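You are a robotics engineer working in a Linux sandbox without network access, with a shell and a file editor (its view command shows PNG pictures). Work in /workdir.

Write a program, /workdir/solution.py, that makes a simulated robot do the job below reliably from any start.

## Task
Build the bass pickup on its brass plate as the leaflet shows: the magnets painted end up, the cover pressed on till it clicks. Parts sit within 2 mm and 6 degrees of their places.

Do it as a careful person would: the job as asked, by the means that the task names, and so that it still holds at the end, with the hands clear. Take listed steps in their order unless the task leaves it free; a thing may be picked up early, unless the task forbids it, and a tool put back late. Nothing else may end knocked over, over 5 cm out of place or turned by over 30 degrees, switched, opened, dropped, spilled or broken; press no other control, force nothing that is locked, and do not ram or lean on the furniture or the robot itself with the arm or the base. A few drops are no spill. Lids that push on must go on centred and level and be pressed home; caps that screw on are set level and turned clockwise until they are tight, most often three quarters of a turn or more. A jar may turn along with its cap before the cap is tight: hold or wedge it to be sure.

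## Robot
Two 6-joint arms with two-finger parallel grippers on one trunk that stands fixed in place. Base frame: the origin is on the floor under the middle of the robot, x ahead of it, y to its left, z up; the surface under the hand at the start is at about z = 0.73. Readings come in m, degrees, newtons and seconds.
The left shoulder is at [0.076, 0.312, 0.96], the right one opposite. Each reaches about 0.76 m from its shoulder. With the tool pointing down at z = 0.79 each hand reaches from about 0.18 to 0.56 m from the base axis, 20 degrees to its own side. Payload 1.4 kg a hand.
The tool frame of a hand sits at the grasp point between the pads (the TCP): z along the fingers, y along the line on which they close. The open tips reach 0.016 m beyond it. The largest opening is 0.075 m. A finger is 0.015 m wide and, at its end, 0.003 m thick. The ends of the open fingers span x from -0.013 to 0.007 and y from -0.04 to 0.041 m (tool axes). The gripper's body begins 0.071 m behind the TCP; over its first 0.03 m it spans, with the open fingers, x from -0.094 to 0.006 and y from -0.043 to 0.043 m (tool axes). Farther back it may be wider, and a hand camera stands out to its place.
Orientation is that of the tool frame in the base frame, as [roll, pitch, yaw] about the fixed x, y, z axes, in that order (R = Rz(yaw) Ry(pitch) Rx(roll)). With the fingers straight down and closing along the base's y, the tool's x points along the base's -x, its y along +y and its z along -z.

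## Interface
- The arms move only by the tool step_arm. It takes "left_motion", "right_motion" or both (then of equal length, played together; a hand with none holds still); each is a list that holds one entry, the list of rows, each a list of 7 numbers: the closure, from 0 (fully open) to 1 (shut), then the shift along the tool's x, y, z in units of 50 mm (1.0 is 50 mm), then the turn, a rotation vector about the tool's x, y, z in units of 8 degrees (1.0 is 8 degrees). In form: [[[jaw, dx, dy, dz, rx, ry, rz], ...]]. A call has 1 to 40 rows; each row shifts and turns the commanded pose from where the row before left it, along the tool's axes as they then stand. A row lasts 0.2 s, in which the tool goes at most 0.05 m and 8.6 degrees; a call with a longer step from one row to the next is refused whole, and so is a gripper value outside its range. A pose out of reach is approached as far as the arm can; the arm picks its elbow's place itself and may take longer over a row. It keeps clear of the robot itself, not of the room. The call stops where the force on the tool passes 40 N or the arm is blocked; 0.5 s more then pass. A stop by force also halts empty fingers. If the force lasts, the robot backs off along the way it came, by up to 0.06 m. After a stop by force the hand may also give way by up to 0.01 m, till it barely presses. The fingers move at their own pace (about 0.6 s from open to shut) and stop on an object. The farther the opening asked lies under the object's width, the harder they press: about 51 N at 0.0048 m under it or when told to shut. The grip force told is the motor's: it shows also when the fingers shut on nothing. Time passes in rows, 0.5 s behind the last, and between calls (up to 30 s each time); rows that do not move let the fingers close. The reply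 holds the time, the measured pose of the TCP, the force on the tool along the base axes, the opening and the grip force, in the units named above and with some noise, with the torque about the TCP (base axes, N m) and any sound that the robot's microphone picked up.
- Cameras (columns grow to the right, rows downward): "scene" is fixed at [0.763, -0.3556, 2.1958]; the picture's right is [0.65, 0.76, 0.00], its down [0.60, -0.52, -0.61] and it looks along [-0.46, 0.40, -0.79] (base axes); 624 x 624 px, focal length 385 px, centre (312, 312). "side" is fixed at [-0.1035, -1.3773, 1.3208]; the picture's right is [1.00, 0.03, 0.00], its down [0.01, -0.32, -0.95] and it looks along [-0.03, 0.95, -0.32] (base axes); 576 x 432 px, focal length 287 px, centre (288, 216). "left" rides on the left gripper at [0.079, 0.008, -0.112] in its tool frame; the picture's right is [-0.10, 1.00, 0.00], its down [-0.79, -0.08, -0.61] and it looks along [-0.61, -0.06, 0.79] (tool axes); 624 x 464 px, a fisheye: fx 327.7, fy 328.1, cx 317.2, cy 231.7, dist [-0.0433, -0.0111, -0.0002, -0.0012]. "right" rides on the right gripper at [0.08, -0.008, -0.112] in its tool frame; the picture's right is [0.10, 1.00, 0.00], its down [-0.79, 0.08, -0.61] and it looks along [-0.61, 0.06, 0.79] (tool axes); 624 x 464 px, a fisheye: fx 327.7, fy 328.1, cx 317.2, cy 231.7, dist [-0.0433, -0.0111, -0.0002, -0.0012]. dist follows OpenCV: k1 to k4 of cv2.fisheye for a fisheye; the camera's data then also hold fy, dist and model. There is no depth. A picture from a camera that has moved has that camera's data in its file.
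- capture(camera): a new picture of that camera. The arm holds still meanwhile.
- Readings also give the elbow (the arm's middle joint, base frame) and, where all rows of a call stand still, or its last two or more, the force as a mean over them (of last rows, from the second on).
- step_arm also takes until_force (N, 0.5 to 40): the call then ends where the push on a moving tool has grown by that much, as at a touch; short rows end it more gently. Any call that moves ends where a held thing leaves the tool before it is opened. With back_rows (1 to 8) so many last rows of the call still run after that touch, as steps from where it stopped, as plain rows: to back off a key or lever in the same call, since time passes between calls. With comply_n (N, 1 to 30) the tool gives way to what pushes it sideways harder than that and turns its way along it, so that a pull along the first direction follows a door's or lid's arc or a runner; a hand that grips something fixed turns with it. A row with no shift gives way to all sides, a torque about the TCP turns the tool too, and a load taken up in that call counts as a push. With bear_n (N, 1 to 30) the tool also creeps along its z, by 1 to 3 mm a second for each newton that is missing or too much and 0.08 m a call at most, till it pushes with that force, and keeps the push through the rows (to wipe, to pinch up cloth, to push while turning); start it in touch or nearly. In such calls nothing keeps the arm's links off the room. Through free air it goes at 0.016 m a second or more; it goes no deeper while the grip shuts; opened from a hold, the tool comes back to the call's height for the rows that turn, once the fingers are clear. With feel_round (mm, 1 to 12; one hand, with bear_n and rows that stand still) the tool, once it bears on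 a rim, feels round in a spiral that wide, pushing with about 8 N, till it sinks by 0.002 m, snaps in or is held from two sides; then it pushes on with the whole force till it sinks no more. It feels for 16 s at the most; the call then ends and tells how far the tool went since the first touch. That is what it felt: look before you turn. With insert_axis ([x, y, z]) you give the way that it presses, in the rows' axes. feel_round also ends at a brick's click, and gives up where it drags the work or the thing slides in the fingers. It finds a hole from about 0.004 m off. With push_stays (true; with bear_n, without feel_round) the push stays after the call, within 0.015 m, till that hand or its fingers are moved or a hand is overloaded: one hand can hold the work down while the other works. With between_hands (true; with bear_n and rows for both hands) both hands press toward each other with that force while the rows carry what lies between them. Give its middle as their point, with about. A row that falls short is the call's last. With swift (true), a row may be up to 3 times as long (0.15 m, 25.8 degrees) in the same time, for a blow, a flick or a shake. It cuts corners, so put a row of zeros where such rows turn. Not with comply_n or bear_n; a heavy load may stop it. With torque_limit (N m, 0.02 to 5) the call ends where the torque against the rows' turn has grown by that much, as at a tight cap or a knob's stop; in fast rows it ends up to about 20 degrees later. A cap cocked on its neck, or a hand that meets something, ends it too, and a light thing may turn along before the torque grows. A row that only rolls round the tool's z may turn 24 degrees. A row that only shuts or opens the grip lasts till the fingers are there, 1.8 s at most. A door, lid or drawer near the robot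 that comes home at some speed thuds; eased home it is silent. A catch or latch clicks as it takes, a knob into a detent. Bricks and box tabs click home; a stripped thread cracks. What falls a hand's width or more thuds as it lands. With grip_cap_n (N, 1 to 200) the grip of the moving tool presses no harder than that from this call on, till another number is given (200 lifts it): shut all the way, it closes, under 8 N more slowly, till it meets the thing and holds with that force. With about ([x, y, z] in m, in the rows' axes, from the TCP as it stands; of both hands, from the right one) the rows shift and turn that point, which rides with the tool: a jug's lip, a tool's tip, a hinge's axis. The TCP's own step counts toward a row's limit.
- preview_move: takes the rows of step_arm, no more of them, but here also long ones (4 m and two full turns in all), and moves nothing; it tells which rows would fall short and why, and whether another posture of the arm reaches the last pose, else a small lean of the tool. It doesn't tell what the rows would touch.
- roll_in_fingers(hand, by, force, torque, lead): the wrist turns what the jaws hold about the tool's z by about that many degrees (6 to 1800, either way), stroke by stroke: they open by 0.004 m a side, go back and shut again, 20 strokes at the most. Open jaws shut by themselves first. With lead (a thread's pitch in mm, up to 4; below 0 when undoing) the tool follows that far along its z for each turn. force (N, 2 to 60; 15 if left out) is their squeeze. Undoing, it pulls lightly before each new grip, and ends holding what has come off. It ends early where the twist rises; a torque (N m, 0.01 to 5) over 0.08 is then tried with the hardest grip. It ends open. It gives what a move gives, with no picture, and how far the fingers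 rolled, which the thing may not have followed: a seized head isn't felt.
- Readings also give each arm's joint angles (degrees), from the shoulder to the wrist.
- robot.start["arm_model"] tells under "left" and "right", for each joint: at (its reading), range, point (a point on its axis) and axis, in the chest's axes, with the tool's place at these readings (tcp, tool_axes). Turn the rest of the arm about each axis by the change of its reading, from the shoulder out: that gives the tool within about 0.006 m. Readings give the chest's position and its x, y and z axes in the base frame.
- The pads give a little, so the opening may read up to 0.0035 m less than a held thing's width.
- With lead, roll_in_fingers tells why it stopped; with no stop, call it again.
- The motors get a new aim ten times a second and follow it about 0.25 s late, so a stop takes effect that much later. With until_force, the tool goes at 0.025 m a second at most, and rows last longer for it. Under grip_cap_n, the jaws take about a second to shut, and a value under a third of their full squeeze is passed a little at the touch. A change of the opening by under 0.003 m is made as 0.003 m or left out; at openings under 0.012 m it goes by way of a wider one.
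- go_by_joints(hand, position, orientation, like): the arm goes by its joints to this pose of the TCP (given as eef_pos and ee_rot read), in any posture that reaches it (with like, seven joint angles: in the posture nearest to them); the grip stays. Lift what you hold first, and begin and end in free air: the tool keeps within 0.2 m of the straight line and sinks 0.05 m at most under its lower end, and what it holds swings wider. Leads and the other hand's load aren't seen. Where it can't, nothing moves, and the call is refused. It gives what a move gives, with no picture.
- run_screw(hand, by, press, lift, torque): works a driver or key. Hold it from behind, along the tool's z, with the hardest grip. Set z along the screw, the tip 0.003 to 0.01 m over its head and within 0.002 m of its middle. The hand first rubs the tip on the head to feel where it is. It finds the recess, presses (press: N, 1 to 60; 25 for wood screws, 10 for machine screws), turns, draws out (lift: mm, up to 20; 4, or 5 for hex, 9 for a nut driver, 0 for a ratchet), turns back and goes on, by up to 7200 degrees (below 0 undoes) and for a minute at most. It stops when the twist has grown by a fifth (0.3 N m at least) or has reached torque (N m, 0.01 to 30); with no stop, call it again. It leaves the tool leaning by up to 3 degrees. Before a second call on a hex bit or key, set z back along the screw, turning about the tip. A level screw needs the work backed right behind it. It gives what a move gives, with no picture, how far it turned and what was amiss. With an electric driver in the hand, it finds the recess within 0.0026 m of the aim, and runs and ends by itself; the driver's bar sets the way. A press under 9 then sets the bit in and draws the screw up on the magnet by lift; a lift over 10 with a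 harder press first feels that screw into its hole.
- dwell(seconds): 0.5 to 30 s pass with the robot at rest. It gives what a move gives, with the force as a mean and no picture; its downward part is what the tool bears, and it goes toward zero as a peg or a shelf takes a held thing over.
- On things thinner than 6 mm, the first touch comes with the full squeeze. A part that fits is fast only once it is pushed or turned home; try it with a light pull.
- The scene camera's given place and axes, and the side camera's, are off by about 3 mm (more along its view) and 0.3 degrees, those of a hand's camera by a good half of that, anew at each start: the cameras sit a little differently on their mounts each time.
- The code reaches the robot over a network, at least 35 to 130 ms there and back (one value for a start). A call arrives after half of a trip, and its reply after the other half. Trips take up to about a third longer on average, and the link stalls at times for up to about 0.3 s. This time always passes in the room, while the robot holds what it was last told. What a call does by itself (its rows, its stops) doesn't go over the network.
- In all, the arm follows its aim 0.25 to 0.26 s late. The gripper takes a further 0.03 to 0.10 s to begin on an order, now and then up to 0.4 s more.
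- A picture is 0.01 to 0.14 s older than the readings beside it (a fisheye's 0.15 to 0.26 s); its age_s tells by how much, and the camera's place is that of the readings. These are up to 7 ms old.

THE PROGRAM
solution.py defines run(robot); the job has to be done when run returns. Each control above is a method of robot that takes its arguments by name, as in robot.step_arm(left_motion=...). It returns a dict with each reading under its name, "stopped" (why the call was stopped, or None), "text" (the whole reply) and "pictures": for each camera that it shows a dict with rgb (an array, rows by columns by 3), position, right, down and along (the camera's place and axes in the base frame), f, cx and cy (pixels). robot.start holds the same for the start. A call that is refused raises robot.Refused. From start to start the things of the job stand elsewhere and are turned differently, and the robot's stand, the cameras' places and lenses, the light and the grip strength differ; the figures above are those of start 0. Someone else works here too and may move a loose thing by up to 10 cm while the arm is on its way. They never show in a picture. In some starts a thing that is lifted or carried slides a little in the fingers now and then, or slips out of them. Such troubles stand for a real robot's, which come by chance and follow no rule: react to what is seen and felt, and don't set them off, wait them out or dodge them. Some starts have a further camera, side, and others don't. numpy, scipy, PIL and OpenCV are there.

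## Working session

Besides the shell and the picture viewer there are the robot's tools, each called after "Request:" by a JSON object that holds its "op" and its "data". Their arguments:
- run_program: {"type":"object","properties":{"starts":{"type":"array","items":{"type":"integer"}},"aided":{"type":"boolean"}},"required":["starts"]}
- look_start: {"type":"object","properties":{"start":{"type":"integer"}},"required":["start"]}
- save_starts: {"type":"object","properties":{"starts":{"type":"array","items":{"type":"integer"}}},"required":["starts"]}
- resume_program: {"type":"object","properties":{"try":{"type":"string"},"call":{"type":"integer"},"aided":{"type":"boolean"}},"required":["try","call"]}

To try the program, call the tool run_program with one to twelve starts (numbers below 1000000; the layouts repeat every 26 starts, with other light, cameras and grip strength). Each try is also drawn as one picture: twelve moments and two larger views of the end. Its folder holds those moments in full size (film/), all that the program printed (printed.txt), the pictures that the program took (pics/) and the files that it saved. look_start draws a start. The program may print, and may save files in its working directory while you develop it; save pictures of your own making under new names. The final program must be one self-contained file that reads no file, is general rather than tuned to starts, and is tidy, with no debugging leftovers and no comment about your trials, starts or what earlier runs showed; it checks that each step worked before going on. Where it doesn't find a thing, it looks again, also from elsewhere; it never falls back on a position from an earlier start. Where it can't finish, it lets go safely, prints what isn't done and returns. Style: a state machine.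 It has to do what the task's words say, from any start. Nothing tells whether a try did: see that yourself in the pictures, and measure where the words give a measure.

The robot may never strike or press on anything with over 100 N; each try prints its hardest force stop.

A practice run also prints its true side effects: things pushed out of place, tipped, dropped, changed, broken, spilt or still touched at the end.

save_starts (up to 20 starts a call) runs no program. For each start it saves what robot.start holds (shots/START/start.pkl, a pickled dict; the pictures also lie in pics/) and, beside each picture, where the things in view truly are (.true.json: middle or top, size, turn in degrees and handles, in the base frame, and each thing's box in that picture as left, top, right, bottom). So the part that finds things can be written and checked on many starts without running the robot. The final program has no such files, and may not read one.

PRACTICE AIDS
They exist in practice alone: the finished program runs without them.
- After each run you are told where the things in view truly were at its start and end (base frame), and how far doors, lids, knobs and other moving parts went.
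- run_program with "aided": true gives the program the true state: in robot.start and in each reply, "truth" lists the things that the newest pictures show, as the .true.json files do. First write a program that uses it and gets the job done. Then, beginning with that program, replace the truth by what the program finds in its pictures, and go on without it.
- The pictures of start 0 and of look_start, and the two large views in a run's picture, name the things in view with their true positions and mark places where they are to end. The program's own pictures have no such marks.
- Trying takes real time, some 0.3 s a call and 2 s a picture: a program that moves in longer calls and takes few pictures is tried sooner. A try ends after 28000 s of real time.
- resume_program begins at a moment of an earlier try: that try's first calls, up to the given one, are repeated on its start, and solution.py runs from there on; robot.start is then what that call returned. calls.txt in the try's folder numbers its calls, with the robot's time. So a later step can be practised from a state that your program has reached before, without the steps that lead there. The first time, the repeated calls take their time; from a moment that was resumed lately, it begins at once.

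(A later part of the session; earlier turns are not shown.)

```bash
cd /workdir; mkdir -p dev; cat > dev/tab.py <<'E'
import json,glob,pickle,sys,os
for s in sorted(int(x) for x in os.listdir('shots')):
    d=pickle.load(open(f'shots/{s}/start.pkl','rb'))
    th={}
    for f in glob.glob(f'shots/{s}/pics/*.true.json'):
        for t in json.load(open(f))['things']:
            th[(t['name'],tuple(t['centre']))]=t
    print('==',s,list(d['pictures']),'L',d['left_eef_pos'],'R',d['right_eef_pos'],'scene',d['pictures']['scene']['position'],d['pictures']['scene']['f'],d['pictures']['scene']['rgb'].shape)
    m=[]
    for k in sorted(th):
        t=th[k]
        if 'magnet' in k[0]: m.append((t['centre'][0],t['centre'][1],k[0][0]))
        else: print('   ',k[0],t['centre'],t.get('size'),t.get('yaw'),t.get('tilt'),t.get('foot_top_z'))
    print('   ',sorted(m))
E
python3 dev/tab.py
```

```text
== 0 ['scene', 'right', 'left', 'side'] L [0.3215, 0.5295, 0.9537] R [0.3163, -0.1109, 0.99] scene [ 0.763  -0.3556  2.1958] 384.6 (624, 624, 3)
    black pickup cover [0.542, -0.277, 0.744] [0.091, 0.049, 0.016] 177.0 12 [0.73, 0.757]
    brass pickup plate [0.55, -0.05, 0.743] [0.108, 0.05, 0.008] -90.0 0 [0.739, 0.747]
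    pickup kit board [0.55, -0.05, 0.738] [0.42, 0.19, 0.016] -90.0 0 [0.73, 0.746]
    wound coil [0.458, 0.086, 0.746] [0.086, 0.021, 0.014] -101.0 0 [0.739, 0.753]
    wound coil [0.461, -0.276, 0.744] [0.086, 0.021, 0.014] -76.0 9 [0.73, 0.757]
    yellow band t-shirt [0.655, 0.414, 0.765] None None None None
    [(0.526, 0.033, 'b'), (0.526, 0.065, 'r'), (0.526, 0.097, 'r'), (0.526, 0.129, 'b'), (0.574, 0.033, 'r'), (0.574, 0.065, 'b'), (0.574, 0.097, 'b'), (0.574, 0.129, 'r')]
== 1 ['scene', 'right', 'left', 'side'] L [0.3356, 0.2073, 0.9845] R [0.2753, -0.4477, 0.9793] scene [1.2831 0.0802 1.7411] 548.9 (624, 624, 3)
    black pickup cover [0.488, -0.121, 0.747] [0.091, 0.049, 0.016] -64.0 0 [0.739, 0.755]
    brass pickup plate [0.5, 0.0, 0.743] [0.108, 0.05, 0.008] -90.0 0 [0.739, 0.747]
    pickup kit board [0.5, 0.0, 0.738] [0.42, 0.19, 0.016] -90.0 0 [0.73, 0.746]
    wound coil [0.483, -0.239, 0.737] [0.086, 0.021, 0.014] 26.0 0 [0.73, 0.744]
    wound coil [0.604, -0.11, 0.744] [0.086, 0.021, 0.014] -164.0 10 [0.73, 0.759]
    yellow band t-shirt [0.605, 0.464, 0.765] None None None None
    [(0.476, 0.083, 'b'), (0.476, 0.115, 'r'), (0.476, 0.147, 'r'), (0.476, 0.179, 'b'), (0.524, 0.083, 'r'), (0.524, 0.115, 'b'), (0.524, 0.147, 'b'), (0.524, 0.179, 'r')]
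== 2 ['scene', 'right', 'left', 'side'] L [0.2615, 0.4599, 1.0153] R [0.2952, -0.1561, 0.9965] scene [ 0.6045 -0.5726  2.1173] 378.7 (624, 624, 3)
    black pickup cover [0.415, -0.253, 0.744] [0.091, 0.049, 0.016] -79.0 9 [0.73, 0.759]
    brass pickup plate [0.5, -0.05, 0.743] [0.108, 0.05, 0.008] -90.0 0 [0.739, 0.747]
    pickup kit board [0.5, -0.05, 0.738] [0.42, 0.19, 0.016] -90.0 0 [0.73, 0.746]
    wound coil [0.488, -0.227, 0.746] [0.086, 0.021, 0.014] 103.0 0 [0.739, 0.753]
    wound coil [0.561, -0.039, 0.746] [0.086, 0.021, 0.014] -87.0 0 [0.739, 0.753]
    yellow band t-shirt [0.605, 0.414, 0.765] None None None None
    [(0.476, 0.033, 'b'), (0.476, 0.065, 'r'), (0.476, 0.097, 'r'), (0.476, 0.129, 'b'), (0.524, 0.033, 'r'), (0.524, 0.065, 'b'), (0.524, 0.097, 'b'), (0.524, 0.129, 'r')]
== 3 ['scene', 'right', 'left', 'side'] L [0.3085, 0.1294, 1.0094] R [0.333, -0.2122, 0.9731] scene [-0.4007 -1.7851  1.469 ] 373.7 (624, 624, 3)
    black pickup cover [0.417, -0.268, 0.747] [0.091, 0.049, 0.016] 28.0 0 [0.739, 0.755]
    brass pickup plate [0.5, -0.1, 0.743] [0.108, 0.05, 0.008] -90.0 0 [0.739, 0.747]
    pickup kit board [0.5, -0.1, 0.738] [0.42, 0.19, 0.016] -90.0 0 [0.73, 0.746]
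    white order box left side [0.411, -0.232, 0.536] None None None None
    wound coil [0.517, -0.292, 0.746] [0.086, 0.021, 0.014] 84.0 0 [0.739, 0.753]
    wound coil [0.604, -0.034, 0.744] [0.086, 0.021, 0.014] -42.0 11 [0.73, 0.759]
    [(0.476, -0.017, 'b'), (0.476, 0.015, 'r'), (0.476, 0.047, 'r'), (0.476, 0.079, 'b'), (0.524, 0.047, 'b'), (0.524, 0.079, 'r')]
== 4 ['scene', 'right', 'left', 'side'] L [0.3147, 0.2372, 0.9514] R [0.2703, -0.0306, 0.9518] scene [ 0.0032 -1.1366  1.6155] 293.7 (624, 624, 3)
    black pickup cover [0.448, -0.085, 0.747] [0.091, 0.049, 0.016] -87.0 0 [0.739, 0.755]
    brass pickup plate [0.5, 0.05, 0.743] [0.108, 0.05, 0.008] -90.0 0 [0.739, 0.747]
    pickup kit board [0.5, 0.05, 0.738] [0.42, 0.19, 0.016] -90.0 0 [0.73, 0.746]
    wound coil [0.39, 0.149, 0.743] [0.086, 0.021, 0.014] -54.0 11 [0.73, 0.757]
    wound coil [0.447, -0.171, 0.743] [0.086, 0.021, 0.014] 163.0 16 [0.73, 0.756]
    yellow band t-shirt [0.605, 0.514, 0.765] None None None None
    [(0.476, 0.165, 'r'), (0.476, 0.197, 'r'), (0.476, 0.229, 'b'), (0.524, 0.133, 'r'), (0.524, 0.165, 'b'), (0.524, 0.197, 'b'), (0.524, 0.229, 'r')]
== 5 ['scene', 'right', 'left', 'side'] L [0.2822, 0.2742, 1.0119] R [0.2695, -0.0426, 0.9508] scene [-0.029  -0.8795  1.9915] 314.4 (624, 624, 3)
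    black pickup cover [0.42, -0.044, 0.747] [0.091, 0.049, 0.016] -157.0 0 [0.739, 0.755]
    brass pickup plate [0.5, 0.1, 0.743] [0.108, 0.05, 0.008] -90.0 0 [0.739, 0.747]
    pickup kit board [0.5, 0.1, 0.738] [0.42, 0.19, 0.016] -90.0 0 [0.73, 0.746]
    wound coil [0.51, -0.035, 0.746] [0.086, 0.021, 0.014] -95.0 0 [0.739, 0.753]
    wound coil [0.592, 0.227, 0.746] [0.086, 0.021, 0.014] 174.0 0 [0.739, 0.753]
    [(0.476, 0.215, 'r'), (0.476, 0.247, 'r'), (0.476, 0.279, 'b'), (0.524, 0.279, 'r')]
== 6 ['scene', 'right', 'left', 'side'] L [0.3324, 0.2152, 0.9515] R [0.3226, -0.0869, 0.9513] scene [ 1.1258 -0.0635  1.8144] 448.0 (624, 624, 3)
    black pickup cover [0.445, -0.169, 0.743] [0.091, 0.049, 0.016] -75.0 11 [0.73, 0.756]
    brass pickup plate [0.55, 0.05, 0.743] [0.108, 0.05, 0.008] -90.0 0 [0.739, 0.747]
    pickup kit board [0.55, 0.05, 0.738] [0.42, 0.19, 0.016] -90.0 0 [0.73, 0.746]
    wound coil [0.56, -0.085, 0.746] [0.086, 0.021, 0.014] -95.0 0 [0.739, 0.753]
    wound coil [0.627, 0.047, 0.746] [0.086, 0.021, 0.014] 138.0 0 [0.739, 0.753]
    [(0.526, 0.133, 'b'), (0.526, 0.165, 'r'), (0.526, 0.197, 'r'), (0.526, 0.229, 'b'), (0.574, 0.133, 'r'), (0.574, 0.165, 'b'), (0.574, 0.197, 'b'), (0.574, 0.229, 'r')]
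== 7 ['scene', 'right', 'left', 'side'] L [0.2701, 0.5783, 0.9527] R [0.3691, -0.4591, 0.9496] scene [ 0.7856 -1.3695  1.6733] 571.1 (624, 624, 3)
    black pickup cover [0.498, -0.035, 0.747] [0.091, 0.049, 0.016] -87.0 0 [0.739, 0.755]
    orange cloth [0.719, -0.314, 0.749] None None None None
    orange pick tin [0.5, -0.36, 0.552] [0.059, 0.041, 0.017] -95.0 0 [0.544, 0.561]
    wound coil [0.56, -0.035, 0.746] [0.086, 0.021, 0.014] -95.0 0 [0.739, 0.753]
    wound coil [0.656, -0.1, 0.742] [0.086, 0.021, 0.014] -109.0 35 [0.73, 0.754]
    yellow band t-shirt [0.655, 0.564, 0.765] None None None None
    [(0.526, 0.183, 'b'), (0.526, 0.215, 'r'), (0.526, 0.247, 'r'), (0.526, 0.279, 'b'), (0.574, 0.183, 'r'), (0.574, 0.215, 'b'), (0.574, 0.247, 'b'), (0.574, 0.279, 'r')]
== 8 ['scene', 'right', 'left', 'side'] L [0.2698, 0.4498, 1.0041] R [0.3347, -0.2084, 0.9914] scene [-0.661  -1.7214  1.7174] 374.5 (624, 624, 3)
    black pickup cover [0.398, -0.262, 0.744] [0.091, 0.049, 0.016] 71.0 7 [0.73, 0.758]
    brass pickup plate [0.5, -0.05, 0.743] [0.108, 0.05, 0.008] -90.0 0 [0.739, 0.747]
    pickup kit board [0.5, -0.05, 0.738] [0.42, 0.19, 0.016] -90.0 0 [0.73, 0.746]
    wound coil [0.51, -0.185, 0.746] [0.086, 0.021, 0.014] -95.0 0 [0.739, 0.753]
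    wound coil [0.585, -0.218, 0.746] [0.086, 0.021, 0.014] 69.0 0 [0.739, 0.753]
    yellow band t-shirt [0.605, 0.414, 0.765] None None None None
    [(0.476, 0.033, 'b'), (0.476, 0.065, 'r'), (0.476, 0.097, 'r'), (0.476, 0.129, 'b'), (0.524, 0.033, 'r'), (0.524, 0.065, 'b'), (0.524, 0.097, 'b'), (0.524, 0.129, 'r')]
== 9 ['scene', 'right', 'left', 'side'] L [0.2821, 0.4319, 1.0106] R [0.3252, -0.2259, 1.0117] scene [1.4314 0.415  2.1777] 531.5 (624, 624, 3)
    black pickup cover [0.448, -0.235, 0.747] [0.091, 0.049, 0.016] -87.0 0 [0.739, 0.755]
    brass pickup plate [0.5, -0.1, 0.743] [0.108, 0.05, 0.008] -90.0 0 [0.739, 0.747]
    pickup kit board [0.5, -0.1, 0.738] [0.42, 0.19, 0.016] -90.0 0 [0.73, 0.746]
    wound coil [0.51, -0.235, 0.746] [0.086, 0.021, 0.014] -95.0 0 [0.739, 0.753]
    wound coil [0.586, -0.285, 0.746] [0.086, 0.021, 0.014] -61.0 0 [0.739, 0.753]
    yellow band t-shirt [0.605, 0.364, 0.765] None None None None
    [(0.476, -0.017, 'b'), (0.476, 0.015, 'r'), (0.476, 0.047, 'r'), (0.476, 0.079, 'b'), (0.524, -0.017, 'r'), (0.524, 0.047, 'b'), (0.524, 0.079, 'r')]
== 10 ['scene', 'right', 'left', 'side'] L [0.2825, 0.4335, 1.0093] R [0.3161, -0.2355, 1.0282] scene [-0.4167 -1.424   1.4801] 288.1 (624, 624, 3)
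    black pickup cover [0.448, -0.235, 0.747] [0.091, 0.049, 0.016] -87.0 0 [0.739, 0.755]
    brass pickup plate [0.5, -0.1, 0.743] [0.108, 0.05, 0.008] -90.0 0 [0.739, 0.747]
    pickup kit board [0.5, -0.1, 0.738] [0.42, 0.19, 0.016] -90.0 0 [0.73, 0.746]
    wound coil [0.448, -0.323, 0.741] [0.086, 0.021, 0.014] -3.0 29 [0.73, 0.753]
    wound coil [0.569, -0.282, 0.746] [0.086, 0.021, 0.014] -20.0 0 [0.739, 0.753]
    yellow band t-shirt [0.605, 0.364, 0.765] None None None None
    [(0.476, -0.017, 'b'), (0.476, 0.015, 'r'), (0.476, 0.047, 'r'), (0.476, 0.079, 'b'), (0.524, -0.017, 'r'), (0.524, 0.015, 'b'), (0.524, 0.047, 'b'), (0.524, 0.079, 'r')]
== 11 ['scene', 'right', 'left', 'side'] L [0.3235, 0.2291, 0.9968] R [0.318, -0.1025, 0.9516] scene [1.4738 0.6019 2.2182] 540.2 (624, 624, 3)
    black pickup cover [0.482, -0.197, 0.747] [0.091, 0.049, 0.016] 105.0 0 [0.739, 0.755]
    brass pickup plate [0.55, 0.0, 0.743] [0.108, 0.05, 0.008] -90.0 0 [0.739, 0.747]
    pickup kit board [0.55, 0.0, 0.738] [0.42, 0.19, 0.016] -90.0 0 [0.73, 0.746]
    wound coil [0.449, 0.131, 0.744] [0.086, 0.021, 0.014] -108.0 19 [0.73, 0.759]
    wound coil [0.588, -0.166, 0.746] [0.086, 0.021, 0.014] 70.0 0 [0.739, 0.753]
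    [(0.526, 0.147, 'r'), (0.526, 0.179, 'b')]
== 12 ['scene', 'right', 'left', 'side'] L [0.3786, 0.2953, 0.9515] R [0.267, -0.0591, 0.9895] scene [1.3943 0.5682 2.2542] 572.7 (624, 624, 3)
    black pickup cover [0.448, -0.085, 0.747] [0.091, 0.049, 0.016] -87.0 0 [0.739, 0.755]
    brass pickup plate [0.5, 0.05, 0.743] [0.108, 0.05, 0.008] -90.0 0 [0.739, 0.747]
    pickup kit board [0.5, 0.05, 0.738] [0.42, 0.19, 0.016] -90.0 0 [0.73, 0.746]
    wound coil [0.531, -0.07, 0.746] [0.086, 0.021, 0.014] -156.0 0 [0.739, 0.753]
    wound coil [0.56, 0.084, 0.746] [0.086, 0.021, 0.014] -84.0 0 [0.739, 0.753]
    yellow band t-shirt [0.605, 0.514, 0.765] None None None None
    [(0.476, 0.133, 'b'), (0.476, 0.165, 'r'), (0.476, 0.197, 'r'), (0.476, 0.229, 'b'), (0.524, 0.133, 'r'), (0.524, 0.197, 'b'), (0.524, 0.229, 'r')]
== 13 ['scene', 'right', 'left', 'side'] L [0.2814, 0.4361, 1.0119] R [0.3542, -0.172, 0.9514] scene [-0.5002 -1.7873  1.631 ] 370.2 (624, 624, 3)
    black pickup cover [0.449, -0.334, 0.743] [0.091, 0.049, 0.016] 168.0 9 [0.73, 0.757]
    brass pickup plate [0.5, -0.1, 0.743] [0.108, 0.05, 0.008] -90.0 0 [0.739, 0.747]
    pickup kit board [0.5, -0.1, 0.738] [0.42, 0.19, 0.016] -90.0 0 [0.73, 0.746]
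    wound coil [0.426, -0.234, 0.746] [0.086, 0.021, 0.014] 104.0 0 [0.739, 0.753]
    wound coil [0.583, -0.145, 0.746] [0.086, 0.021, 0.014] -98.0 0 [0.739, 0.753]
    yellow band t-shirt [0.605, 0.364, 0.765] None None None None
    [(0.476, -0.017, 'b'), (0.476, 0.015, 'r'), (0.476, 0.047, 'r'), (0.476, 0.079, 'b'), (0.524, -0.017, 'r'), (0.524, 0.015, 'b'), (0.524, 0.047, 'b'), (0.524, 0.079, 'r')]
== 14 ['scene', 'right', 'left', 'side'] L [0.2432, 0.4844, 1.0207] R [0.3192, -0.0954, 0.9511] scene [ 0.3351 -0.732   2.1503] 393.6 (624, 624, 3)
    black pickup cover [0.552, -0.183, 0.743] [0.091, 0.049, 0.016] -9.0 10 [0.73, 0.757]
    brass pickup plate [0.55, 0.05, 0.743] [0.108, 0.05, 0.008] -90.0 0 [0.739, 0.747]
    pickup kit board [0.55, 0.05, 0.738] [0.42, 0.19, 0.016] -90.0 0 [0.73, 0.746]
    wound coil [0.408, -0.086, 0.737] [0.086, 0.021, 0.014] 74.0 0 [0.73, 0.744]
    wound coil [0.659, -0.155, 0.744] [0.086, 0.021, 0.014] 27.0 10 [0.73, 0.758]
    [(0.526, 0.133, 'b'), (0.526, 0.165, 'r'), (0.526, 0.197, 'r'), (0.526, 0.229, 'b'), (0.574, 0.165, 'b'), (0.574, 0.197, 'b'), (0.574, 0.229, 'r')]
== 15 ['scene', 'right', 'left', 'side'] L [0.3592, 0.1654, 0.9518] R [0.2665, -0.057, 0.984] scene [-0.242  -1.3504  2.2732] 392.3 (624, 624, 3)
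    black pickup cover [0.472, -0.177, 0.747] [0.091, 0.049, 0.016] -134.0 0 [0.739, 0.755]
    brass pickup plate [0.55, 0.0, 0.743] [0.108, 0.05, 0.008] -90.0 0 [0.739, 0.747]
    pickup kit board [0.55, 0.0, 0.738] [0.42, 0.19, 0.016] -90.0 0 [0.73, 0.746]
    wound coil [0.462, 0.134, 0.746] [0.086, 0.021, 0.014] 3.0 0 [0.739, 0.753]
    wound coil [0.56, -0.135, 0.746] [0.086, 0.021, 0.014] -95.0 0 [0.739, 0.753]
    [(0.526, 0.083, 'b'), (0.526, 0.115, 'r'), (0.526, 0.147, 'r'), (0.526, 0.179, 'b'), (0.574, 0.083, 'r'), (0.574, 0.115, 'b'), (0.574, 0.147, 'b'), (0.574, 0.179, 'r')]
== 16 ['scene', 'right', 'left', 'side'] L [0.2914, 0.1642, 1.0178] R [0.3244, -0.0769, 0.9512] scene [1.0562 1.0843 2.2985] 328.0 (624, 624, 3)
    black pickup cover [0.468, -0.15, 0.747] [0.091, 0.049, 0.016] 97.0 0 [0.739, 0.755]
    brass pickup plate [0.55, 0.0, 0.743] [0.108, 0.05, 0.008] -90.0 0 [0.739, 0.747]
    pickup kit board [0.55, 0.0, 0.738] [0.42, 0.19, 0.016] -90.0 0 [0.73, 0.746]
    wound coil [0.597, -0.221, 0.743] [0.086, 0.021, 0.014] 17.0 16 [0.73, 0.756]
    wound coil [0.642, 0.195, 0.746] [0.086, 0.021, 0.014] 88.0 0 [0.739, 0.753]
    [(0.526, 0.179, 'b')]
== 17 ['scene', 'right', 'left', 'side'] L [0.3295, 0.2181, 0.9514] R [0.2671, -0.0588, 0.9839] scene [-0.2974 -1.6523  1.7027] 389.2 (624, 624, 3)
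    black pickup cover [0.562, -0.233, 0.744] [0.091, 0.049, 0.016] -22.0 8 [0.73, 0.758]
    brass pickup plate [0.55, 0.0, 0.743] [0.108, 0.05, 0.008] -90.0 0 [0.739, 0.747]
    pickup kit board [0.55, 0.0, 0.738] [0.42, 0.19, 0.016] -90.0 0 [0.73, 0.746]
    wound coil [0.522, -0.127, 0.746] [0.086, 0.021, 0.014] 141.0 0 [0.739, 0.753]
    wound coil [0.655, 0.057, 0.744] [0.086, 0.021, 0.014] -52.0 12 [0.73, 0.758]
    yellow band t-shirt [0.655, 0.464, 0.765] None None None None
    [(0.526, 0.115, 'r'), (0.526, 0.147, 'r'), (0.526, 0.179, 'b'), (0.574, 0.115, 'b'), (0.574, 0.147, 'b'), (0.574, 0.179, 'r')]
== 18 ['scene', 'right', 'left', 'side'] L [0.3447, 0.1918, 0.9507] R [0.3087, -0.125, 0.952] scene [-0.6081 -1.7452  1.4436] 380.1 (624, 624, 3)
    black pickup cover [0.442, -0.227, 0.745] [0.091, 0.049, 0.016] -90.0 8 [0.73, 0.759]
    brass pickup plate [0.5, 0.0, 0.743] [0.108, 0.05, 0.008] -90.0 0 [0.739, 0.747]
    pickup kit board [0.5, 0.0, 0.738] [0.42, 0.19, 0.016] -90.0 0 [0.73, 0.746]
    wound coil [0.542, -0.193, 0.746] [0.086, 0.021, 0.014] -75.0 0 [0.739, 0.753]
    wound coil [0.602, -0.045, 0.744] [0.086, 0.021, 0.014] -114.0 16 [0.73, 0.759]
    yellow band t-shirt [0.605, 0.464, 0.765] None None None None
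    [(0.476, 0.115, 'r'), (0.476, 0.147, 'r'), (0.476, 0.179, 'b'), (0.524, 0.083, 'r'), (0.524, 0.115, 'b'), (0.524, 0.147, 'b'), (0.524, 0.179, 'r')]
== 19 ['scene', 'right', 'left', 'side'] L [0.3349, 0.5142, 0.9528] R [0.3073, -0.127, 0.975] scene [-0.4576 -1.7185  1.7055] 382.2 (624, 624, 3)
    black pickup cover [0.407, -0.271, 0.744] [0.091, 0.049, 0.016] -95.0 7 [0.73, 0.758]
    brass pickup plate [0.5, -0.05, 0.743] [0.108, 0.05, 0.008] -90.0 0 [0.739, 0.747]
    pickup kit board [0.5, -0.05, 0.738] [0.42, 0.19, 0.016] -90.0 0 [0.73, 0.746]
    wound coil [0.501, -0.211, 0.746] [0.086, 0.021, 0.014] -44.0 0 [0.739, 0.753]
    wound coil [0.604, -0.138, 0.744] [0.086, 0.021, 0.014] 136.0 11 [0.73, 0.759]
    yellow band t-shirt [0.605, 0.414, 0.765] None None None None
    [(0.476, 0.033, 'b'), (0.476, 0.065, 'r'), (0.476, 0.097, 'r'), (0.476, 0.129, 'b'), (0.524, 0.033, 'r'), (0.524, 0.065, 'b'), (0.524, 0.097, 'b'), (0.524, 0.129, 'r')]
== 20 ['scene', 'right', 'left', 'side'] L [0.3476, 0.1868, 0.9515] R [0.3122, -0.1186, 0.9929] scene [ 0.0859 -1.2983  1.3074] 284.4 (624, 624, 3)
    black pickup cover [0.498, -0.185, 0.747] [0.091, 0.049, 0.016] -87.0 0 [0.739, 0.755]
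    brass pickup plate [0.55, -0.05, 0.743] [0.108, 0.05, 0.008] -90.0 0 [0.739, 0.747]
    pickup kit board [0.55, -0.05, 0.738] [0.42, 0.19, 0.016] -90.0 0 [0.73, 0.746]
    wound coil [0.456, 0.086, 0.746] [0.086, 0.021, 0.014] 53.0 0 [0.739, 0.753]
    wound coil [0.536, -0.272, 0.742] [0.086, 0.021, 0.014] -4.0 33 [0.73, 0.753]
    yellow band t-shirt [0.655, 0.414, 0.765] None None None None
    [(0.526, 0.097, 'r'), (0.526, 0.129, 'b'), (0.574, 0.097, 'b'), (0.574, 0.129, 'r')]
== 21 ['scene', 'right', 'left', 'side'] L [0.3143, 0.1123, 0.9514] R [0.3343, -0.2103, 0.9516] scene [-0.5215 -1.8494  1.2876] 366.5 (624, 624, 3)
    black pickup cover [0.419, -0.303, 0.746] [0.091, 0.049, 0.016] 68.0 9 [0.73, 0.761]
    brass pickup plate [0.5, -0.1, 0.743] [0.108, 0.05, 0.008] -90.0 0 [0.739, 0.747]
    pickup kit board [0.5, -0.1, 0.738] [0.42, 0.19, 0.016] -90.0 0 [0.73, 0.746]
    wound coil [0.51, -0.235, 0.746] [0.086, 0.021, 0.014] -95.0 0 [0.739, 0.753]
    wound coil [0.578, -0.104, 0.746] [0.086, 0.021, 0.014] 87.0 0 [0.739, 0.753]
    yellow band t-shirt [0.605, 0.364, 0.765] None None None None
    [(0.476, -0.017, 'b'), (0.476, 0.015, 'r'), (0.476, 0.047, 'r'), (0.476, 0.079, 'b'), (0.524, 0.015, 'b'), (0.524, 0.047, 'b'), (0.524, 0.079, 'r')]
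== 22 ['scene', 'right', 'left', 'side'] L [0.289, 0.1685, 1.0193] R [0.3035, -0.1379, 0.9998] scene [ 0.3316 -0.8288  2.0194] 383.3 (624, 624, 3)
    black pickup cover [0.498, -0.223, 0.745] [0.091, 0.049, 0.016] -77.0 8 [0.73, 0.761]
    brass pickup plate [0.55, 0.0, 0.743] [0.108, 0.05, 0.008] -90.0 0 [0.739, 0.747]
    pickup kit board [0.55, 0.0, 0.738] [0.42, 0.19, 0.016] -90.0 0 [0.73, 0.746]
    wound coil [0.517, -0.114, 0.746] [0.086, 0.021, 0.014] 86.0 0 [0.739, 0.753]
    wound coil [0.638, -0.033, 0.746] [0.086, 0.021, 0.014] 45.0 0 [0.739, 0.753]
    [(0.526, 0.115, 'r'), (0.526, 0.147, 'r'), (0.526, 0.179, 'b'), (0.574, 0.179, 'r')]
== 23 ['scene', 'right', 'left', 'side'] L [0.3721, 0.2234, 0.9513] R [0.3582, -0.4844, 0.9514] scene [ 1.0728 -0.5646  1.434 ] 561.3 (624, 624, 3)
    black pickup cover [0.464, -0.079, 0.747] [0.091, 0.049, 0.016] 0.0 0 [0.739, 0.755]
    brass pickup plate [0.5, 0.05, 0.743] [0.108, 0.05, 0.008] -90.0 0 [0.739, 0.747]
    orange cloth [0.669, -0.364, 0.749] None None None None
    orange pick tin [0.45, -0.41, 0.552] [0.059, 0.041, 0.017] -95.0 0 [0.544, 0.561]
    pickup kit board [0.5, 0.05, 0.738] [0.42, 0.19, 0.016] -90.0 0 [0.73, 0.746]
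    wound coil [0.46, -0.174, 0.737] [0.086, 0.021, 0.014] 178.0 0 [0.73, 0.744]
    wound coil [0.591, -0.173, 0.741] [0.086, 0.021, 0.014] 11.0 27 [0.73, 0.752]
    yellow band t-shirt [0.605, 0.514, 0.765] None None None None
    [(0.476, 0.133, 'b'), (0.476, 0.165, 'r'), (0.476, 0.197, 'r'), (0.476, 0.229, 'b'), (0.524, 0.133, 'r'), (0.524, 0.165, 'b'), (0.524, 0.197, 'b'), (0.524, 0.229, 'r')]
== 24 ['scene', 'right', 'left', 'side'] L [0.2218, 0.5001, 1.0257] R [0.269, -0.0433, 0.9513] scene [ 0.0338 -1.1554  1.2967] 290.9 (624, 624, 3)
    black pickup cover [0.419, -0.114, 0.747] [0.091, 0.049, 0.016] 3.0 0 [0.739, 0.755]
    brass pickup plate [0.5, 0.05, 0.743] [0.108, 0.05, 0.008] -90.0 0 [0.739, 0.747]
    pickup kit board [0.5, 0.05, 0.738] [0.42, 0.19, 0.016] -90.0 0 [0.73, 0.746]
    wound coil [0.519, -0.096, 0.746] [0.086, 0.021, 0.014] -140.0 0 [0.739, 0.753]
    wound coil [0.588, 0.099, 0.746] [0.086, 0.021, 0.014] -156.0 0 [0.739, 0.753]
    [(0.476, 0.165, 'r'), (0.476, 0.197, 'r'), (0.476, 0.229, 'b')]
== 25 ['scene', 'right', 'left', 'side'] L [0.2461, 0.48, 0.9937] R [0.3219, -0.0901, 0.9515] scene [ 0.7333 -0.1385  2.2986] 336.4 (624, 624, 3)
    black pickup cover [0.414, -0.175, 0.747] [0.091, 0.049, 0.016] -58.0 0 [0.739, 0.755]
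    brass pickup plate [0.5, 0.0, 0.743] [0.108, 0.05, 0.008] -90.0 0 [0.739, 0.747]
    pickup kit board [0.5, 0.0, 0.738] [0.42, 0.19, 0.016] -90.0 0 [0.73, 0.746]
    wound coil [0.51, -0.135, 0.746] [0.086, 0.021, 0.014] -95.0 0 [0.739, 0.753]
    wound coil [0.594, -0.033, 0.746] [0.086, 0.021, 0.014] -52.0 0 [0.739, 0.753]
    yellow band t-shirt [0.605, 0.464, 0.765] None None None None
    [(0.476, 0.083, 'b'), (0.476, 0.115, 'r'), (0.476, 0.147, 'r'), (0.476, 0.179, 'b'), (0.524, 0.083, 'r'), (0.524, 0.179, 'r')]
== 26 ['scene', 'right', 'left', 'side'] L [0.2944, 0.159, 0.9907] R [0.359, -0.1663, 0.9506] scene [ 0.9426 -0.0712  2.1897] 397.2 (624, 624, 3)
    black pickup cover [0.542, -0.277, 0.744] [0.091, 0.049, 0.016] 177.0 12 [0.73, 0.757]
    brass pickup plate [0.55, -0.05, 0.743] [0.108, 0.05, 0.008] -90.0 0 [0.739, 0.747]
    pickup kit board [0.55, -0.05, 0.738] [0.42, 0.19, 0.016] -90.0 0 [0.73, 0.746]
    wound coil [0.458, 0.086, 0.746] [0.086, 0.021, 0.014] -101.0 0 [0.739, 0.753]
    wound coil [0.461, -0.276, 0.744] [0.086, 0.021, 0.014] -76.0 9 [0.73, 0.757]
    [(0.526, 0.065, 'r'), (0.526, 0.097, 'r'), (0.526, 0.129, 'b'), (0.574, 0.129, 'r')]
== 27 ['scene', 'right', 'left', 'side'] L [0.2868, 0.1707, 1.0237] R [0.261, -0.0815, 0.9929] scene [ 0.0497 -0.9006  2.139 ] 348.1 (624, 624, 3)
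    black pickup cover [0.488, -0.121, 0.747] [0.091, 0.049, 0.016] -64.0 0 [0.739, 0.755]
    brass pickup plate [0.5, 0.0, 0.743] [0.108, 0.05, 0.008] -90.0 0 [0.739, 0.747]
    pickup kit board [0.5, 0.0, 0.738] [0.42, 0.19, 0.016] -90.0 0 [0.73, 0.746]
    wound coil [0.483, -0.239, 0.737] [0.086, 0.021, 0.014] 26.0 0 [0.73, 0.744]
    wound coil [0.604, -0.11, 0.744] [0.086, 0.021, 0.014] -164.0 10 [0.73, 0.759]
    []
```

```bash
cd /workdir; python3 -c "
from PIL import Image
import numpy as np
a=Image.open('shots/23/pics/000_scene.png'); b=Image.open('shots/20/pics/000_scene.png')
c=Image.new('RGB',(1248,624)); c.paste(a,(0,0)); c.paste(b,(624,0)); c.save('pics/a.png')
ims=[Image.open(f'shots/{s}/pics/000_{h}.png').rotate(180) for s,h in [(4,'left'),(4,'right'),(21,'left'),(21,'right')]]
c=Image.new('RGB',(1248,928))
for i,m in enumerate(ims): c.paste(m,((i%2)*624,(i//2)*464))
c.save('pics/b.png')
"
```

```text
(no output)
```

View /workdir/pics/a.png

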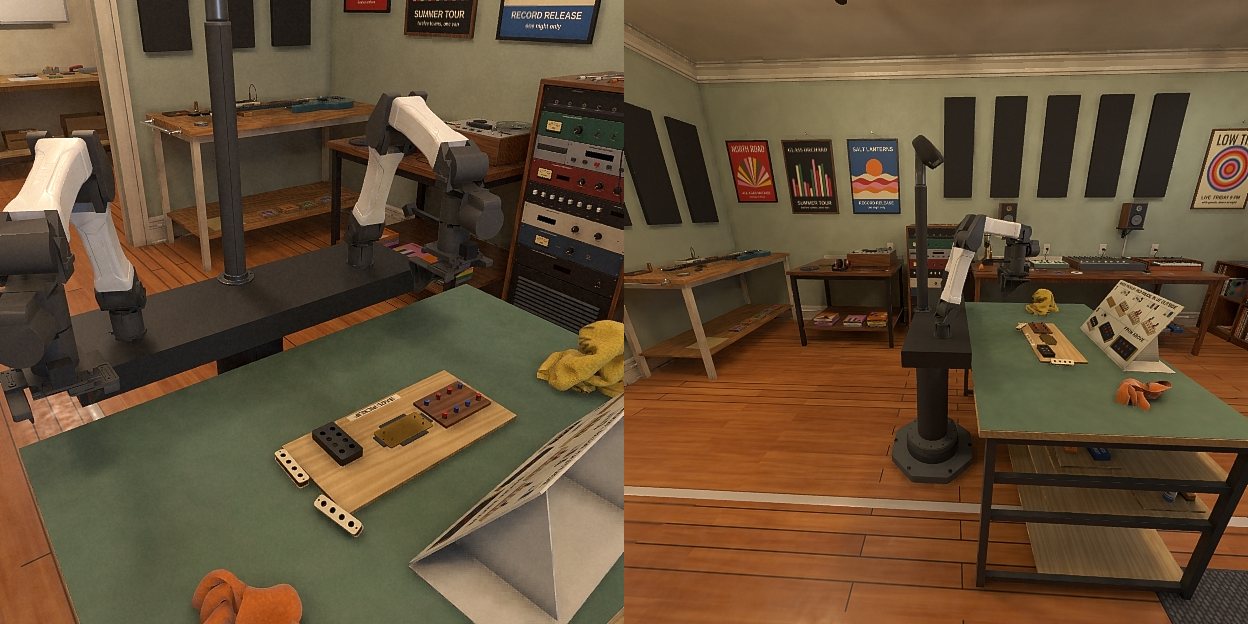

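View /workdir/pics/b.png

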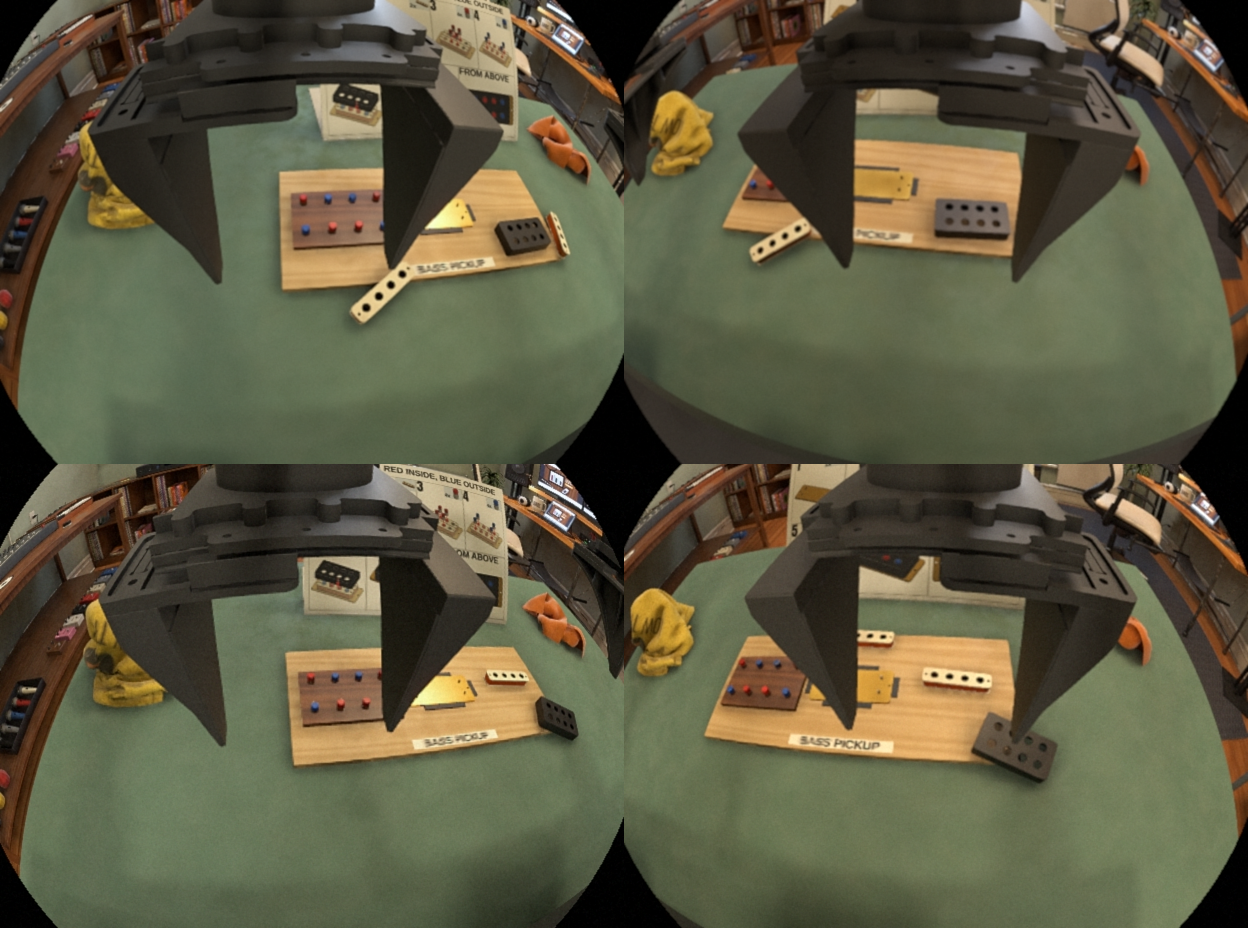

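```bash
cd /workdir; cat > solution.py <<'E'
import numpy as np, json, pickle
from scipy.spatial.transform import Rotation as Rot
def pose(r,h):
    return np.array(r[h+'_eef_pos']), Rot.from_euler('xyz',r[h+'_ee_rot'],degrees=True).as_matrix()
def down(yaw=0,pitch=0):
    return Rot.from_euler('z',yaw,degrees=True).as_matrix()@Rot.from_euler('y',-pitch,degrees=True).as_matrix()@np.diag([-1.,1,-1])
class A:
    def __init__(s,robot,h):
        s.robot=robot;s.h=h;s.r=robot.start;s.p,s.R=pose(s.r,h);s.j=0
    def go(s,p,R,j=None,v=0.03,**k):
        if j is not None: s.j=j
        p=np.array(p,float); rv=Rot.from_matrix(s.R.T@R).as_rotvec()
        n=int(max(1,np.ceil(np.linalg.norm(p-s.p)/v),np.ceil(np.degrees(np.linalg.norm(rv))/7)))
        rows=[];Rc=s.R
        for i in range(n):
            rows.append([s.j,*(Rc.T@(p-s.p)/n/0.05),*(np.degrees(rv)/n/8)])
            Rc=Rc@Rot.from_rotvec(rv/n).as_matrix()
        rows=[[float(x) for x in r] for r in rows]
        s.r=s.robot.step_arm(**{s.h+'_motion':[rows]},**k)
        s.p,s.R=p,R
        mp,mR=pose(s.r,s.h)
        print('cmd',p.round(4),'err',((mp-p)*1000).round(1),np.degrees(Rot.from_matrix(mR@R.T).as_rotvec()).round(2),s.r['stopped'],list(s.r['pictures']),s.r[s.h+'_force'],s.r['time'])
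def run(robot):
    print(robot.start.get('truth'))
    a=A(robot,'right'); l=A(robot,'left')
    a.go([0.42,-0.10,1.0],down(0,65)); print(a.r['text'])
    r=robot.capture(camera='right'); print(r['text'])
    a.go([0.58,-0.10,1.02],down(0,65)); robot.capture(camera='right')
    a.go([0.58,-0.02,0.98],down(0,55)); robot.capture(camera='right')
    a.go([0.58,-0.18,0.98],down(0,55)); robot.capture(camera='right')
    a.go([0.50,-0.05,0.90],down(0,0)); robot.capture(camera='right')
    a.go([0.55,-0.05,0.82],down(0,0)); robot.capture(camera='right')
    a.go([0.55,-0.05,0.78],down(0,0)); robot.capture(camera='right')
    a.go([0.55,-0.05,0.78],down(0,0),j=1); robot.dwell(seconds=1); robot.capture(camera='right')
    a.go([0.62,-0.05,0.80],down(0,30),j=0); robot.capture(camera='right')
    a.go([0.55,0.08,0.82],down(0,0)); robot.capture(camera='right')
    a.go([0.46,0.08,0.82],down(0,0)); robot.capture(camera='right')
    a.go([0.46,-0.276,0.82],down(0,0)); robot.capture(camera='right')
    a.go([0.54,-0.276,0.80],down(0,0)); r=robot.capture(camera='right')
    print(r.get('truth'))
E
```

```text
(no output)
```

Request:
{"op": "run_program", "data": {"starts": [0], "aided": true}}

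```text
start 0: the program ran to its end; ended at 23 s after 27 calls; force stops 0; side effects: none; picture: runs/004_start0/film.png
truly, at the start (base frame, m): wound coil middle [0.458, 0.086, 0.746], turned -101.0 degrees; wound coil middle [0.461, -0.276, 0.744], turned -76.0 degrees; blue pole magnet middle [0.574, 0.097, 0.748], turned -90.0 degrees; red pole magnet middle [0.574, 0.129, 0.749], turned -90.0 degrees; red pole magnet middle [0.526, 0.065, 0.749], turned -90.0 degrees; blue pole magnet middle [0.526, 0.129, 0.748], turned -90.0 degrees; blue pole magnet middle [0.574, 0.065, 0.748], turned -90.0 degrees; red pole magnet middle [0.574, 0.033, 0.749], turned -90.0 degrees; red pole magnet middle [0.526, 0.097, 0.749], turned -90.0 degrees; blue pole magnet middle [0.526, 0.033, 0.748], turned -90.0 degrees; black pickup cover middle [0.542, -0.277, 0.744], turned 177.0 degrees; brass pickup plate middle [0.55, -0.05, 0.743], turned -90.0 degrees; pickup kit board middle [0.55, -0.05, 0.738], turned -90.0 degrees; yellow band t-shirt middle [0.655, 0.414, 0.765], its own corners (two of the hem, then the upper outer ends) [[0.65, 0.333, 0.732], [0.632, 0.409, 0.731], [0.753, 0.43, 0.731], [0.582, 0.353, 0.733]], the middle of its top edge [0.708, 0.506, 0.732], 17% lying open
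truly, at the end (base frame, m): wound coil middle [0.458, 0.086, 0.746], turned -101.0 degrees; wound coil middle [0.461, -0.276, 0.744], turned -76.0 degrees; blue pole magnet middle [0.574, 0.097, 0.748], turned -90.0 degrees; red pole magnet middle [0.574, 0.129, 0.749], turned -90.0 degrees; red pole magnet middle [0.526, 0.065, 0.749], turned -90.0 degrees; blue pole magnet middle [0.526, 0.129, 0.748], turned -90.0 degrees; blue pole magnet middle [0.574, 0.065, 0.748], turned -90.0 degrees; red pole magnet middle [0.574, 0.033, 0.749], turned -90.0 degrees; red pole magnet middle [0.526, 0.097, 0.749], turned -90.0 degrees; blue pole magnet middle [0.526, 0.033, 0.748], turned -90.0 degrees; black pickup cover middle [0.542, -0.277, 0.744], turned 177.0 degrees; orange cloth middle [0.719, -0.464, 0.749], its own corners [[0.625, -0.498, 0.731], [0.696, -0.543, 0.731], [0.746, -0.429, 0.753], [0.67, -0.437, 0.731]], 22% lying open; brass pickup plate middle [0.55, -0.05, 0.743], turned -90.0 degrees; blue pickup box middle [0.587, -0.51, 0.554], turned -87.0 degrees; orange pick tin middle [0.5, -0.51, 0.552], turned -95.0 degrees; pickup kit board middle [0.55, -0.05, 0.738], turned -90.0 degrees
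 'wound coil', 'centre': [0.458, 0.086, 0.746], 'size': [0.086, 0.021, 0.014], 'yaw': -101.0, 'tilt': 0, 'foot_top_z': [0.739, 0.753]}, {'name': 'wound coil', 'centre': [0.461, -0.276, 0.744], 'size': [0.086, 0.021, 0.014], 'yaw': -76.0, 'tilt': 9, 'foot_top_z': [0.73, 0.757]}, {'name': 'blue pole magnet', 'centre': [0.574, 0.097, 0.748], 'size': [0.01, 0.01, 0.018], 'yaw': -90.0, 'tilt': 0, 'foot_top_z': [0.739, 0.757]}, {'name': 'red pole magnet', 'centre': [0.574, 0.129, 0.749], 'size': [0.01, 0.01, 0.02], 'yaw': -90.0, 'tilt': 0, 'foot_top_z': [0.739, 0.759]}, {'name': 'red pole magnet', 'centre': [0.526, 0.065, 0.749], 'size': [0.01, 0.01, 0.02], 'yaw': -90.0, 'tilt': 0, 'foot_top_z': [0.739, 0.759]}, {'name': 'blue pole magnet', 'centre': [0.526, 0.129, 0.748], 'size': [0.01, 0.01, 0.018], 'yaw': -90.0, 'tilt': 0, 'foot_top_z': [0.739, 0.757]}, {'name': 'blue pole magnet', 'centre': [0.574, 0.065, 0.748], 'size': [0.01, 0.01, 0.018], 'yaw': -90.0, 'tilt': 0, 'foot_top_z': [0.739, 0.757]}, {'name': 'red pole magnet', 'centre': [0.574, 0.033, 0.749], 'size': [0.01, 0.01, 0.02], 'yaw': -90.0, 'tilt': 0, 'foot_top_z': [0.739, 0.759]}, {'name': 'red pole magnet', 'centre': [0.526, 0.097, 0.749], 'size': [0.01, 0.01, 0.02], 'yaw': -90.0, 'tilt': 0, 'foot_top_z': [0.739, 0.759]}, {'name': 'blue pole magnet', 'centre': [0.526, 0.033, 0.748], 'size': [0.01, 0.01, 0.018], 'yaw': -90.0, 'tilt': 0, 'foot_top_z': [0.739, 0.757]}, {'name': 'black pickup cover', 'centre': [0.542, -0.277, 0.744], 'size': [0.091, 0.049, 0.016], 'yaw': 177.0, 'tilt': 12, 'foot_top_z': [0.73, 0.757]}, {'name': 'orange cloth', 'centre': [0.719, -0.464, 0.749], 'corners': [[0.814, -0.441, 0.738], [0.801, -0.404, 0.731], [0.625, -0.498, 0.731], [0.696, -0.543, 0.731]], 'top_z': 0.79, 'own_corners': [[0.625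, -0.498, 0.731], [0.696, -0.543, 0.731], [0.746, -0.429, 0.753], [0.67, -0.437, 0.731]], 'lies_open': 0.22}, {'name': 'brass pickup plate', 'centre': [0.55, -0.05, 0.743], 'size': [0.108, 0.05, 0.008], 'yaw': -90.0, 'tilt': 0, 'foot_top_z': [0.739, 0.747]}, {'name': 'blue pickup box', 'centre': [0.587, -0.51, 0.554], 'size': [0.1, 0.052, 0.021], 'yaw': -87.0, 'tilt': 0, 'foot_top_z': [0.544, 0.565]}, {'name': 'orange pick tin', 'centre': [0.5, -0.51, 0.552], 'size': [0.059, 0.041, 0.017], 'yaw': -95.0, 'tilt': 0, 'foot_top_z': [0.544, 0.561]}, {'name': 'pickup kit board', 'centre': [0.55, -0.05, 0.738], 'size': [0.42, 0.19, 0.016], 'yaw': -90.0, 'tilt': 0, 'foot_top_z': [0.73, 0.746]}]
```

```bash
cd /workdir; ls runs/004_start0 runs/004_start0/pics runs/004_start0/film; cut -c1-260 runs/004_start0/printed.txt; cat runs/004_start0/calls.txt | cut -c1-200 | head -8
cat > dev/mont.py <<'E'
import sys
from PIL import Image
def mont(files,out,cols=2,rot=True,scale=1.0):
    ims=[Image.open(f).convert('RGB') for f in files]
    if rot: ims=[m.rotate(180) if ('left' in f or 'right' in f) else m for m,f in zip(ims,files)]
    ims=[m.resize((int(m.width*scale),int(m.height*scale)),Image.LANCZOS) for m in ims]
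    w=max(m.width for m in ims);h=max(m.height for m in ims)
    c=Image.new('RGB',(w*cols,h*((len(ims)+cols-1)//cols)))
    for i,m in enumerate(ims): c.paste(m,((i%cols)*w,(i//cols)*h))
    c.save(out)
if __name__=='__main__':
    mont(sys.argv[4:],sys.argv[1],int(sys.argv[2]),True,float(sys.argv[3]))
E
```

```text
runs/004_start0:
calls.txt
film
film.png
pics
printed.txt
solution.py

runs/004_start0/film:
00_0s.png
01_0s.png
02_6s.png
03_6s.png
04_11s.png
05_11s.png
06_17s.png
07_17s.png
08_23s.png
09_23s.png
10_23s.png
11_23s.png

runs/004_start0/pics:
000_left.json
000_left.png
000_right.json
000_right.png
000_scene.json
000_scene.png
000_side.json
000_side.png
002_right.json
002_right.png
004_right.json
004_right.png
007_right.json
007_right.png
009_right.json
009_right.png
011_right.json
011_right.png
013_right.json
013_right.png
016_right.json
016_right.png
019_right.json
019_right.png
021_right.json
021_right.png
024_right.json
024_right.png
026_right.json
026_right.png
028_right.json
028_right.png
031_right.json
031_right.png
[{'name': 'wound coil', 'centre': [0.458, 0.086, 0.746], 'size': [0.086, 0.021, 0.014], 'yaw': -101.0, 'tilt': 0, 'foot_top_z': [0.739, 0.753]}, {'name': 'wound coil', 'centre': [0.461, -0.276, 0.744], 'size': [0.086, 0.021, 0.014], 'yaw': -76.0, 'tilt': 9, 'f
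cmd [ 0.42 -0.1   1.  ] err [ 0.6  0.2 -0.1] [-0.09  0.2   0.12] None [] [0.8, 0.7, 1.2] 2.6
time: 2.6
left_eef_pos: [0.3215, 0.5296, 0.9537]
left_ee_rot: [179.2, 0.0, 180.0]
left_force: [-0.2, -0.1, -0.6]
left_wrist_torque: [-0.01, 0.02, 0.03]
left_opening: 0.075
left_finger_force: 0.1
left_joint angles: [-36.7, 24.2, 0.0, 81.2, 74.2, 90.7, -36.7]
left_elbow: [0.1629, 0.3759, 1.201]
right_eef_pos: [0.4206, -0.0998, 0.9999]
right_ee_rot: [-179.8, 64.8, -179.7]
right_force: [0.8, 0.7, 1.2]
right_wrist_torque: [0.0, 0.02, 0.0]
right_opening: 0.075
right_finger_force: 0.0
right_joint angles: [41.2, -4.3, 0.0, 125.0, 1.3, 126.5, 20.3]
right_elbow: [0.06, -0.2999, 1.223]
right joints allow a turn about the tool's z of: [100.0, -140.0]
chest position: [-0.0, 0.0, 0.9602]
chest axes: [[1.0, 0.0, 0.0], [0.0, 1.0, 0.0], [0.0, 0.0, 1.0]]
taken
cmd [ 0.58 -0.1   1.02] err [-1.4 -1.   0.6] [ 0.17 -0.5   0.06] None [] [-3.9, -1.4, -1.3] 4.4
cmd [ 0.58 -0.02  0.98] err [ 0.6 -2.2  2.4] [ 0.45 -0.5   0.06] None [] [-2.9, -2.9, -1.9] 5.6
cmd [ 0.58 -0.18  0.98] err [-0.9  1.4 -2.8] [-0.17  0.3  -0.15] None [] [2.3, 0.8, 0.3] 7.5
cmd [ 0.5  -0.05  0.9 ] err [ 40.3 -24.5  32.3] [  2.72 -19.82  -0.39] None [] [-3.9, -2.4, -1.4] 9.5
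cmd [ 0.55 -0.05  0.82] err [  6.6 -17.8 106.9] [  4.12 -22.95  -0.68] None [] [-4.0, -1.6, -1.7] 10.3
cmd [ 0.55 -0.05  0.78] err [-24.8 -34.5  81.2] [ -0.99 -11.9   -0.  ] None [] [-0.4, -0.5, -0.6] 11.3
cmd [ 0.55 -0.05  0.78] err [-21.1 -33.2  92.1] [ -0.3  -13.3   -0.03] None [] [1.7, 1.1, -0.2] 12.5
cmd [ 0.62 -0.05  0.8 ] err [-29.7 -33.8 111.1] [ -0.21 -13.3    0.12] None [] [5.7, 1.0, 0.6] 15.8
cmd [0.55 0.08 0.82] err [  9.1 -99.8 102.3] [  0.58 -30.6   -0.2 ] None [] [-2.2, -1.2, -0.4] 17.0
cmd [0.46 0.08 0.82] err [  17.  -101.6   44.4] [ -0.69 -28.2    0.2 ] None [] [4.0, 2.9, 0.3] 18.4
cmd [ 0.46  -0.276  0.82 ] err [  18.6 -102.1   52. ] [ -0.15 -29.7   -0.22] None [] [1.2, 0.8, 0.5] 21.5
cmd [ 0.54  -0.276  0.8  ] err [  17.6 -101.1   93.8] [  0.07 -29.9   -0.07] None [] [-4.3, -0.2, -1.3] 22.7
[{'name': 'wound coil', 'centre': [0.458, 0.086, 0.746], 'size': [0.086, 0.021, 0.014], 'yaw': -101.0, 'tilt': 0, 'foot_top_z': [0.739, 0.753]}, {'name': 'wound coil', 'centre': [0.461, -0.276, 0.744], 'size': [0.086, 0.021, 0.014], 'yaw': -76.0, 'tilt': 9, 'f
1 2.6 s step_arm
2 2.6 s capture
3 4.4 s step_arm
4 4.5 s capture
5 5.6 s step_arm
6 5.7 s capture
7 7.5 s step_arm
8 7.5 s capture
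```

```bash
cd /workdir; P=runs/004_start0/pics; python3 dev/mont.py pics/a.png 2 1.3 $P/002_right.png $P/004_right.png $P/007_right.png $P/009_right.png; python3 dev/mont.py pics/b.png 2 1.3 $P/016_right.png $P/019_right.png $P/026_right.png $P/028_right.png
```

```text
(no output)
```

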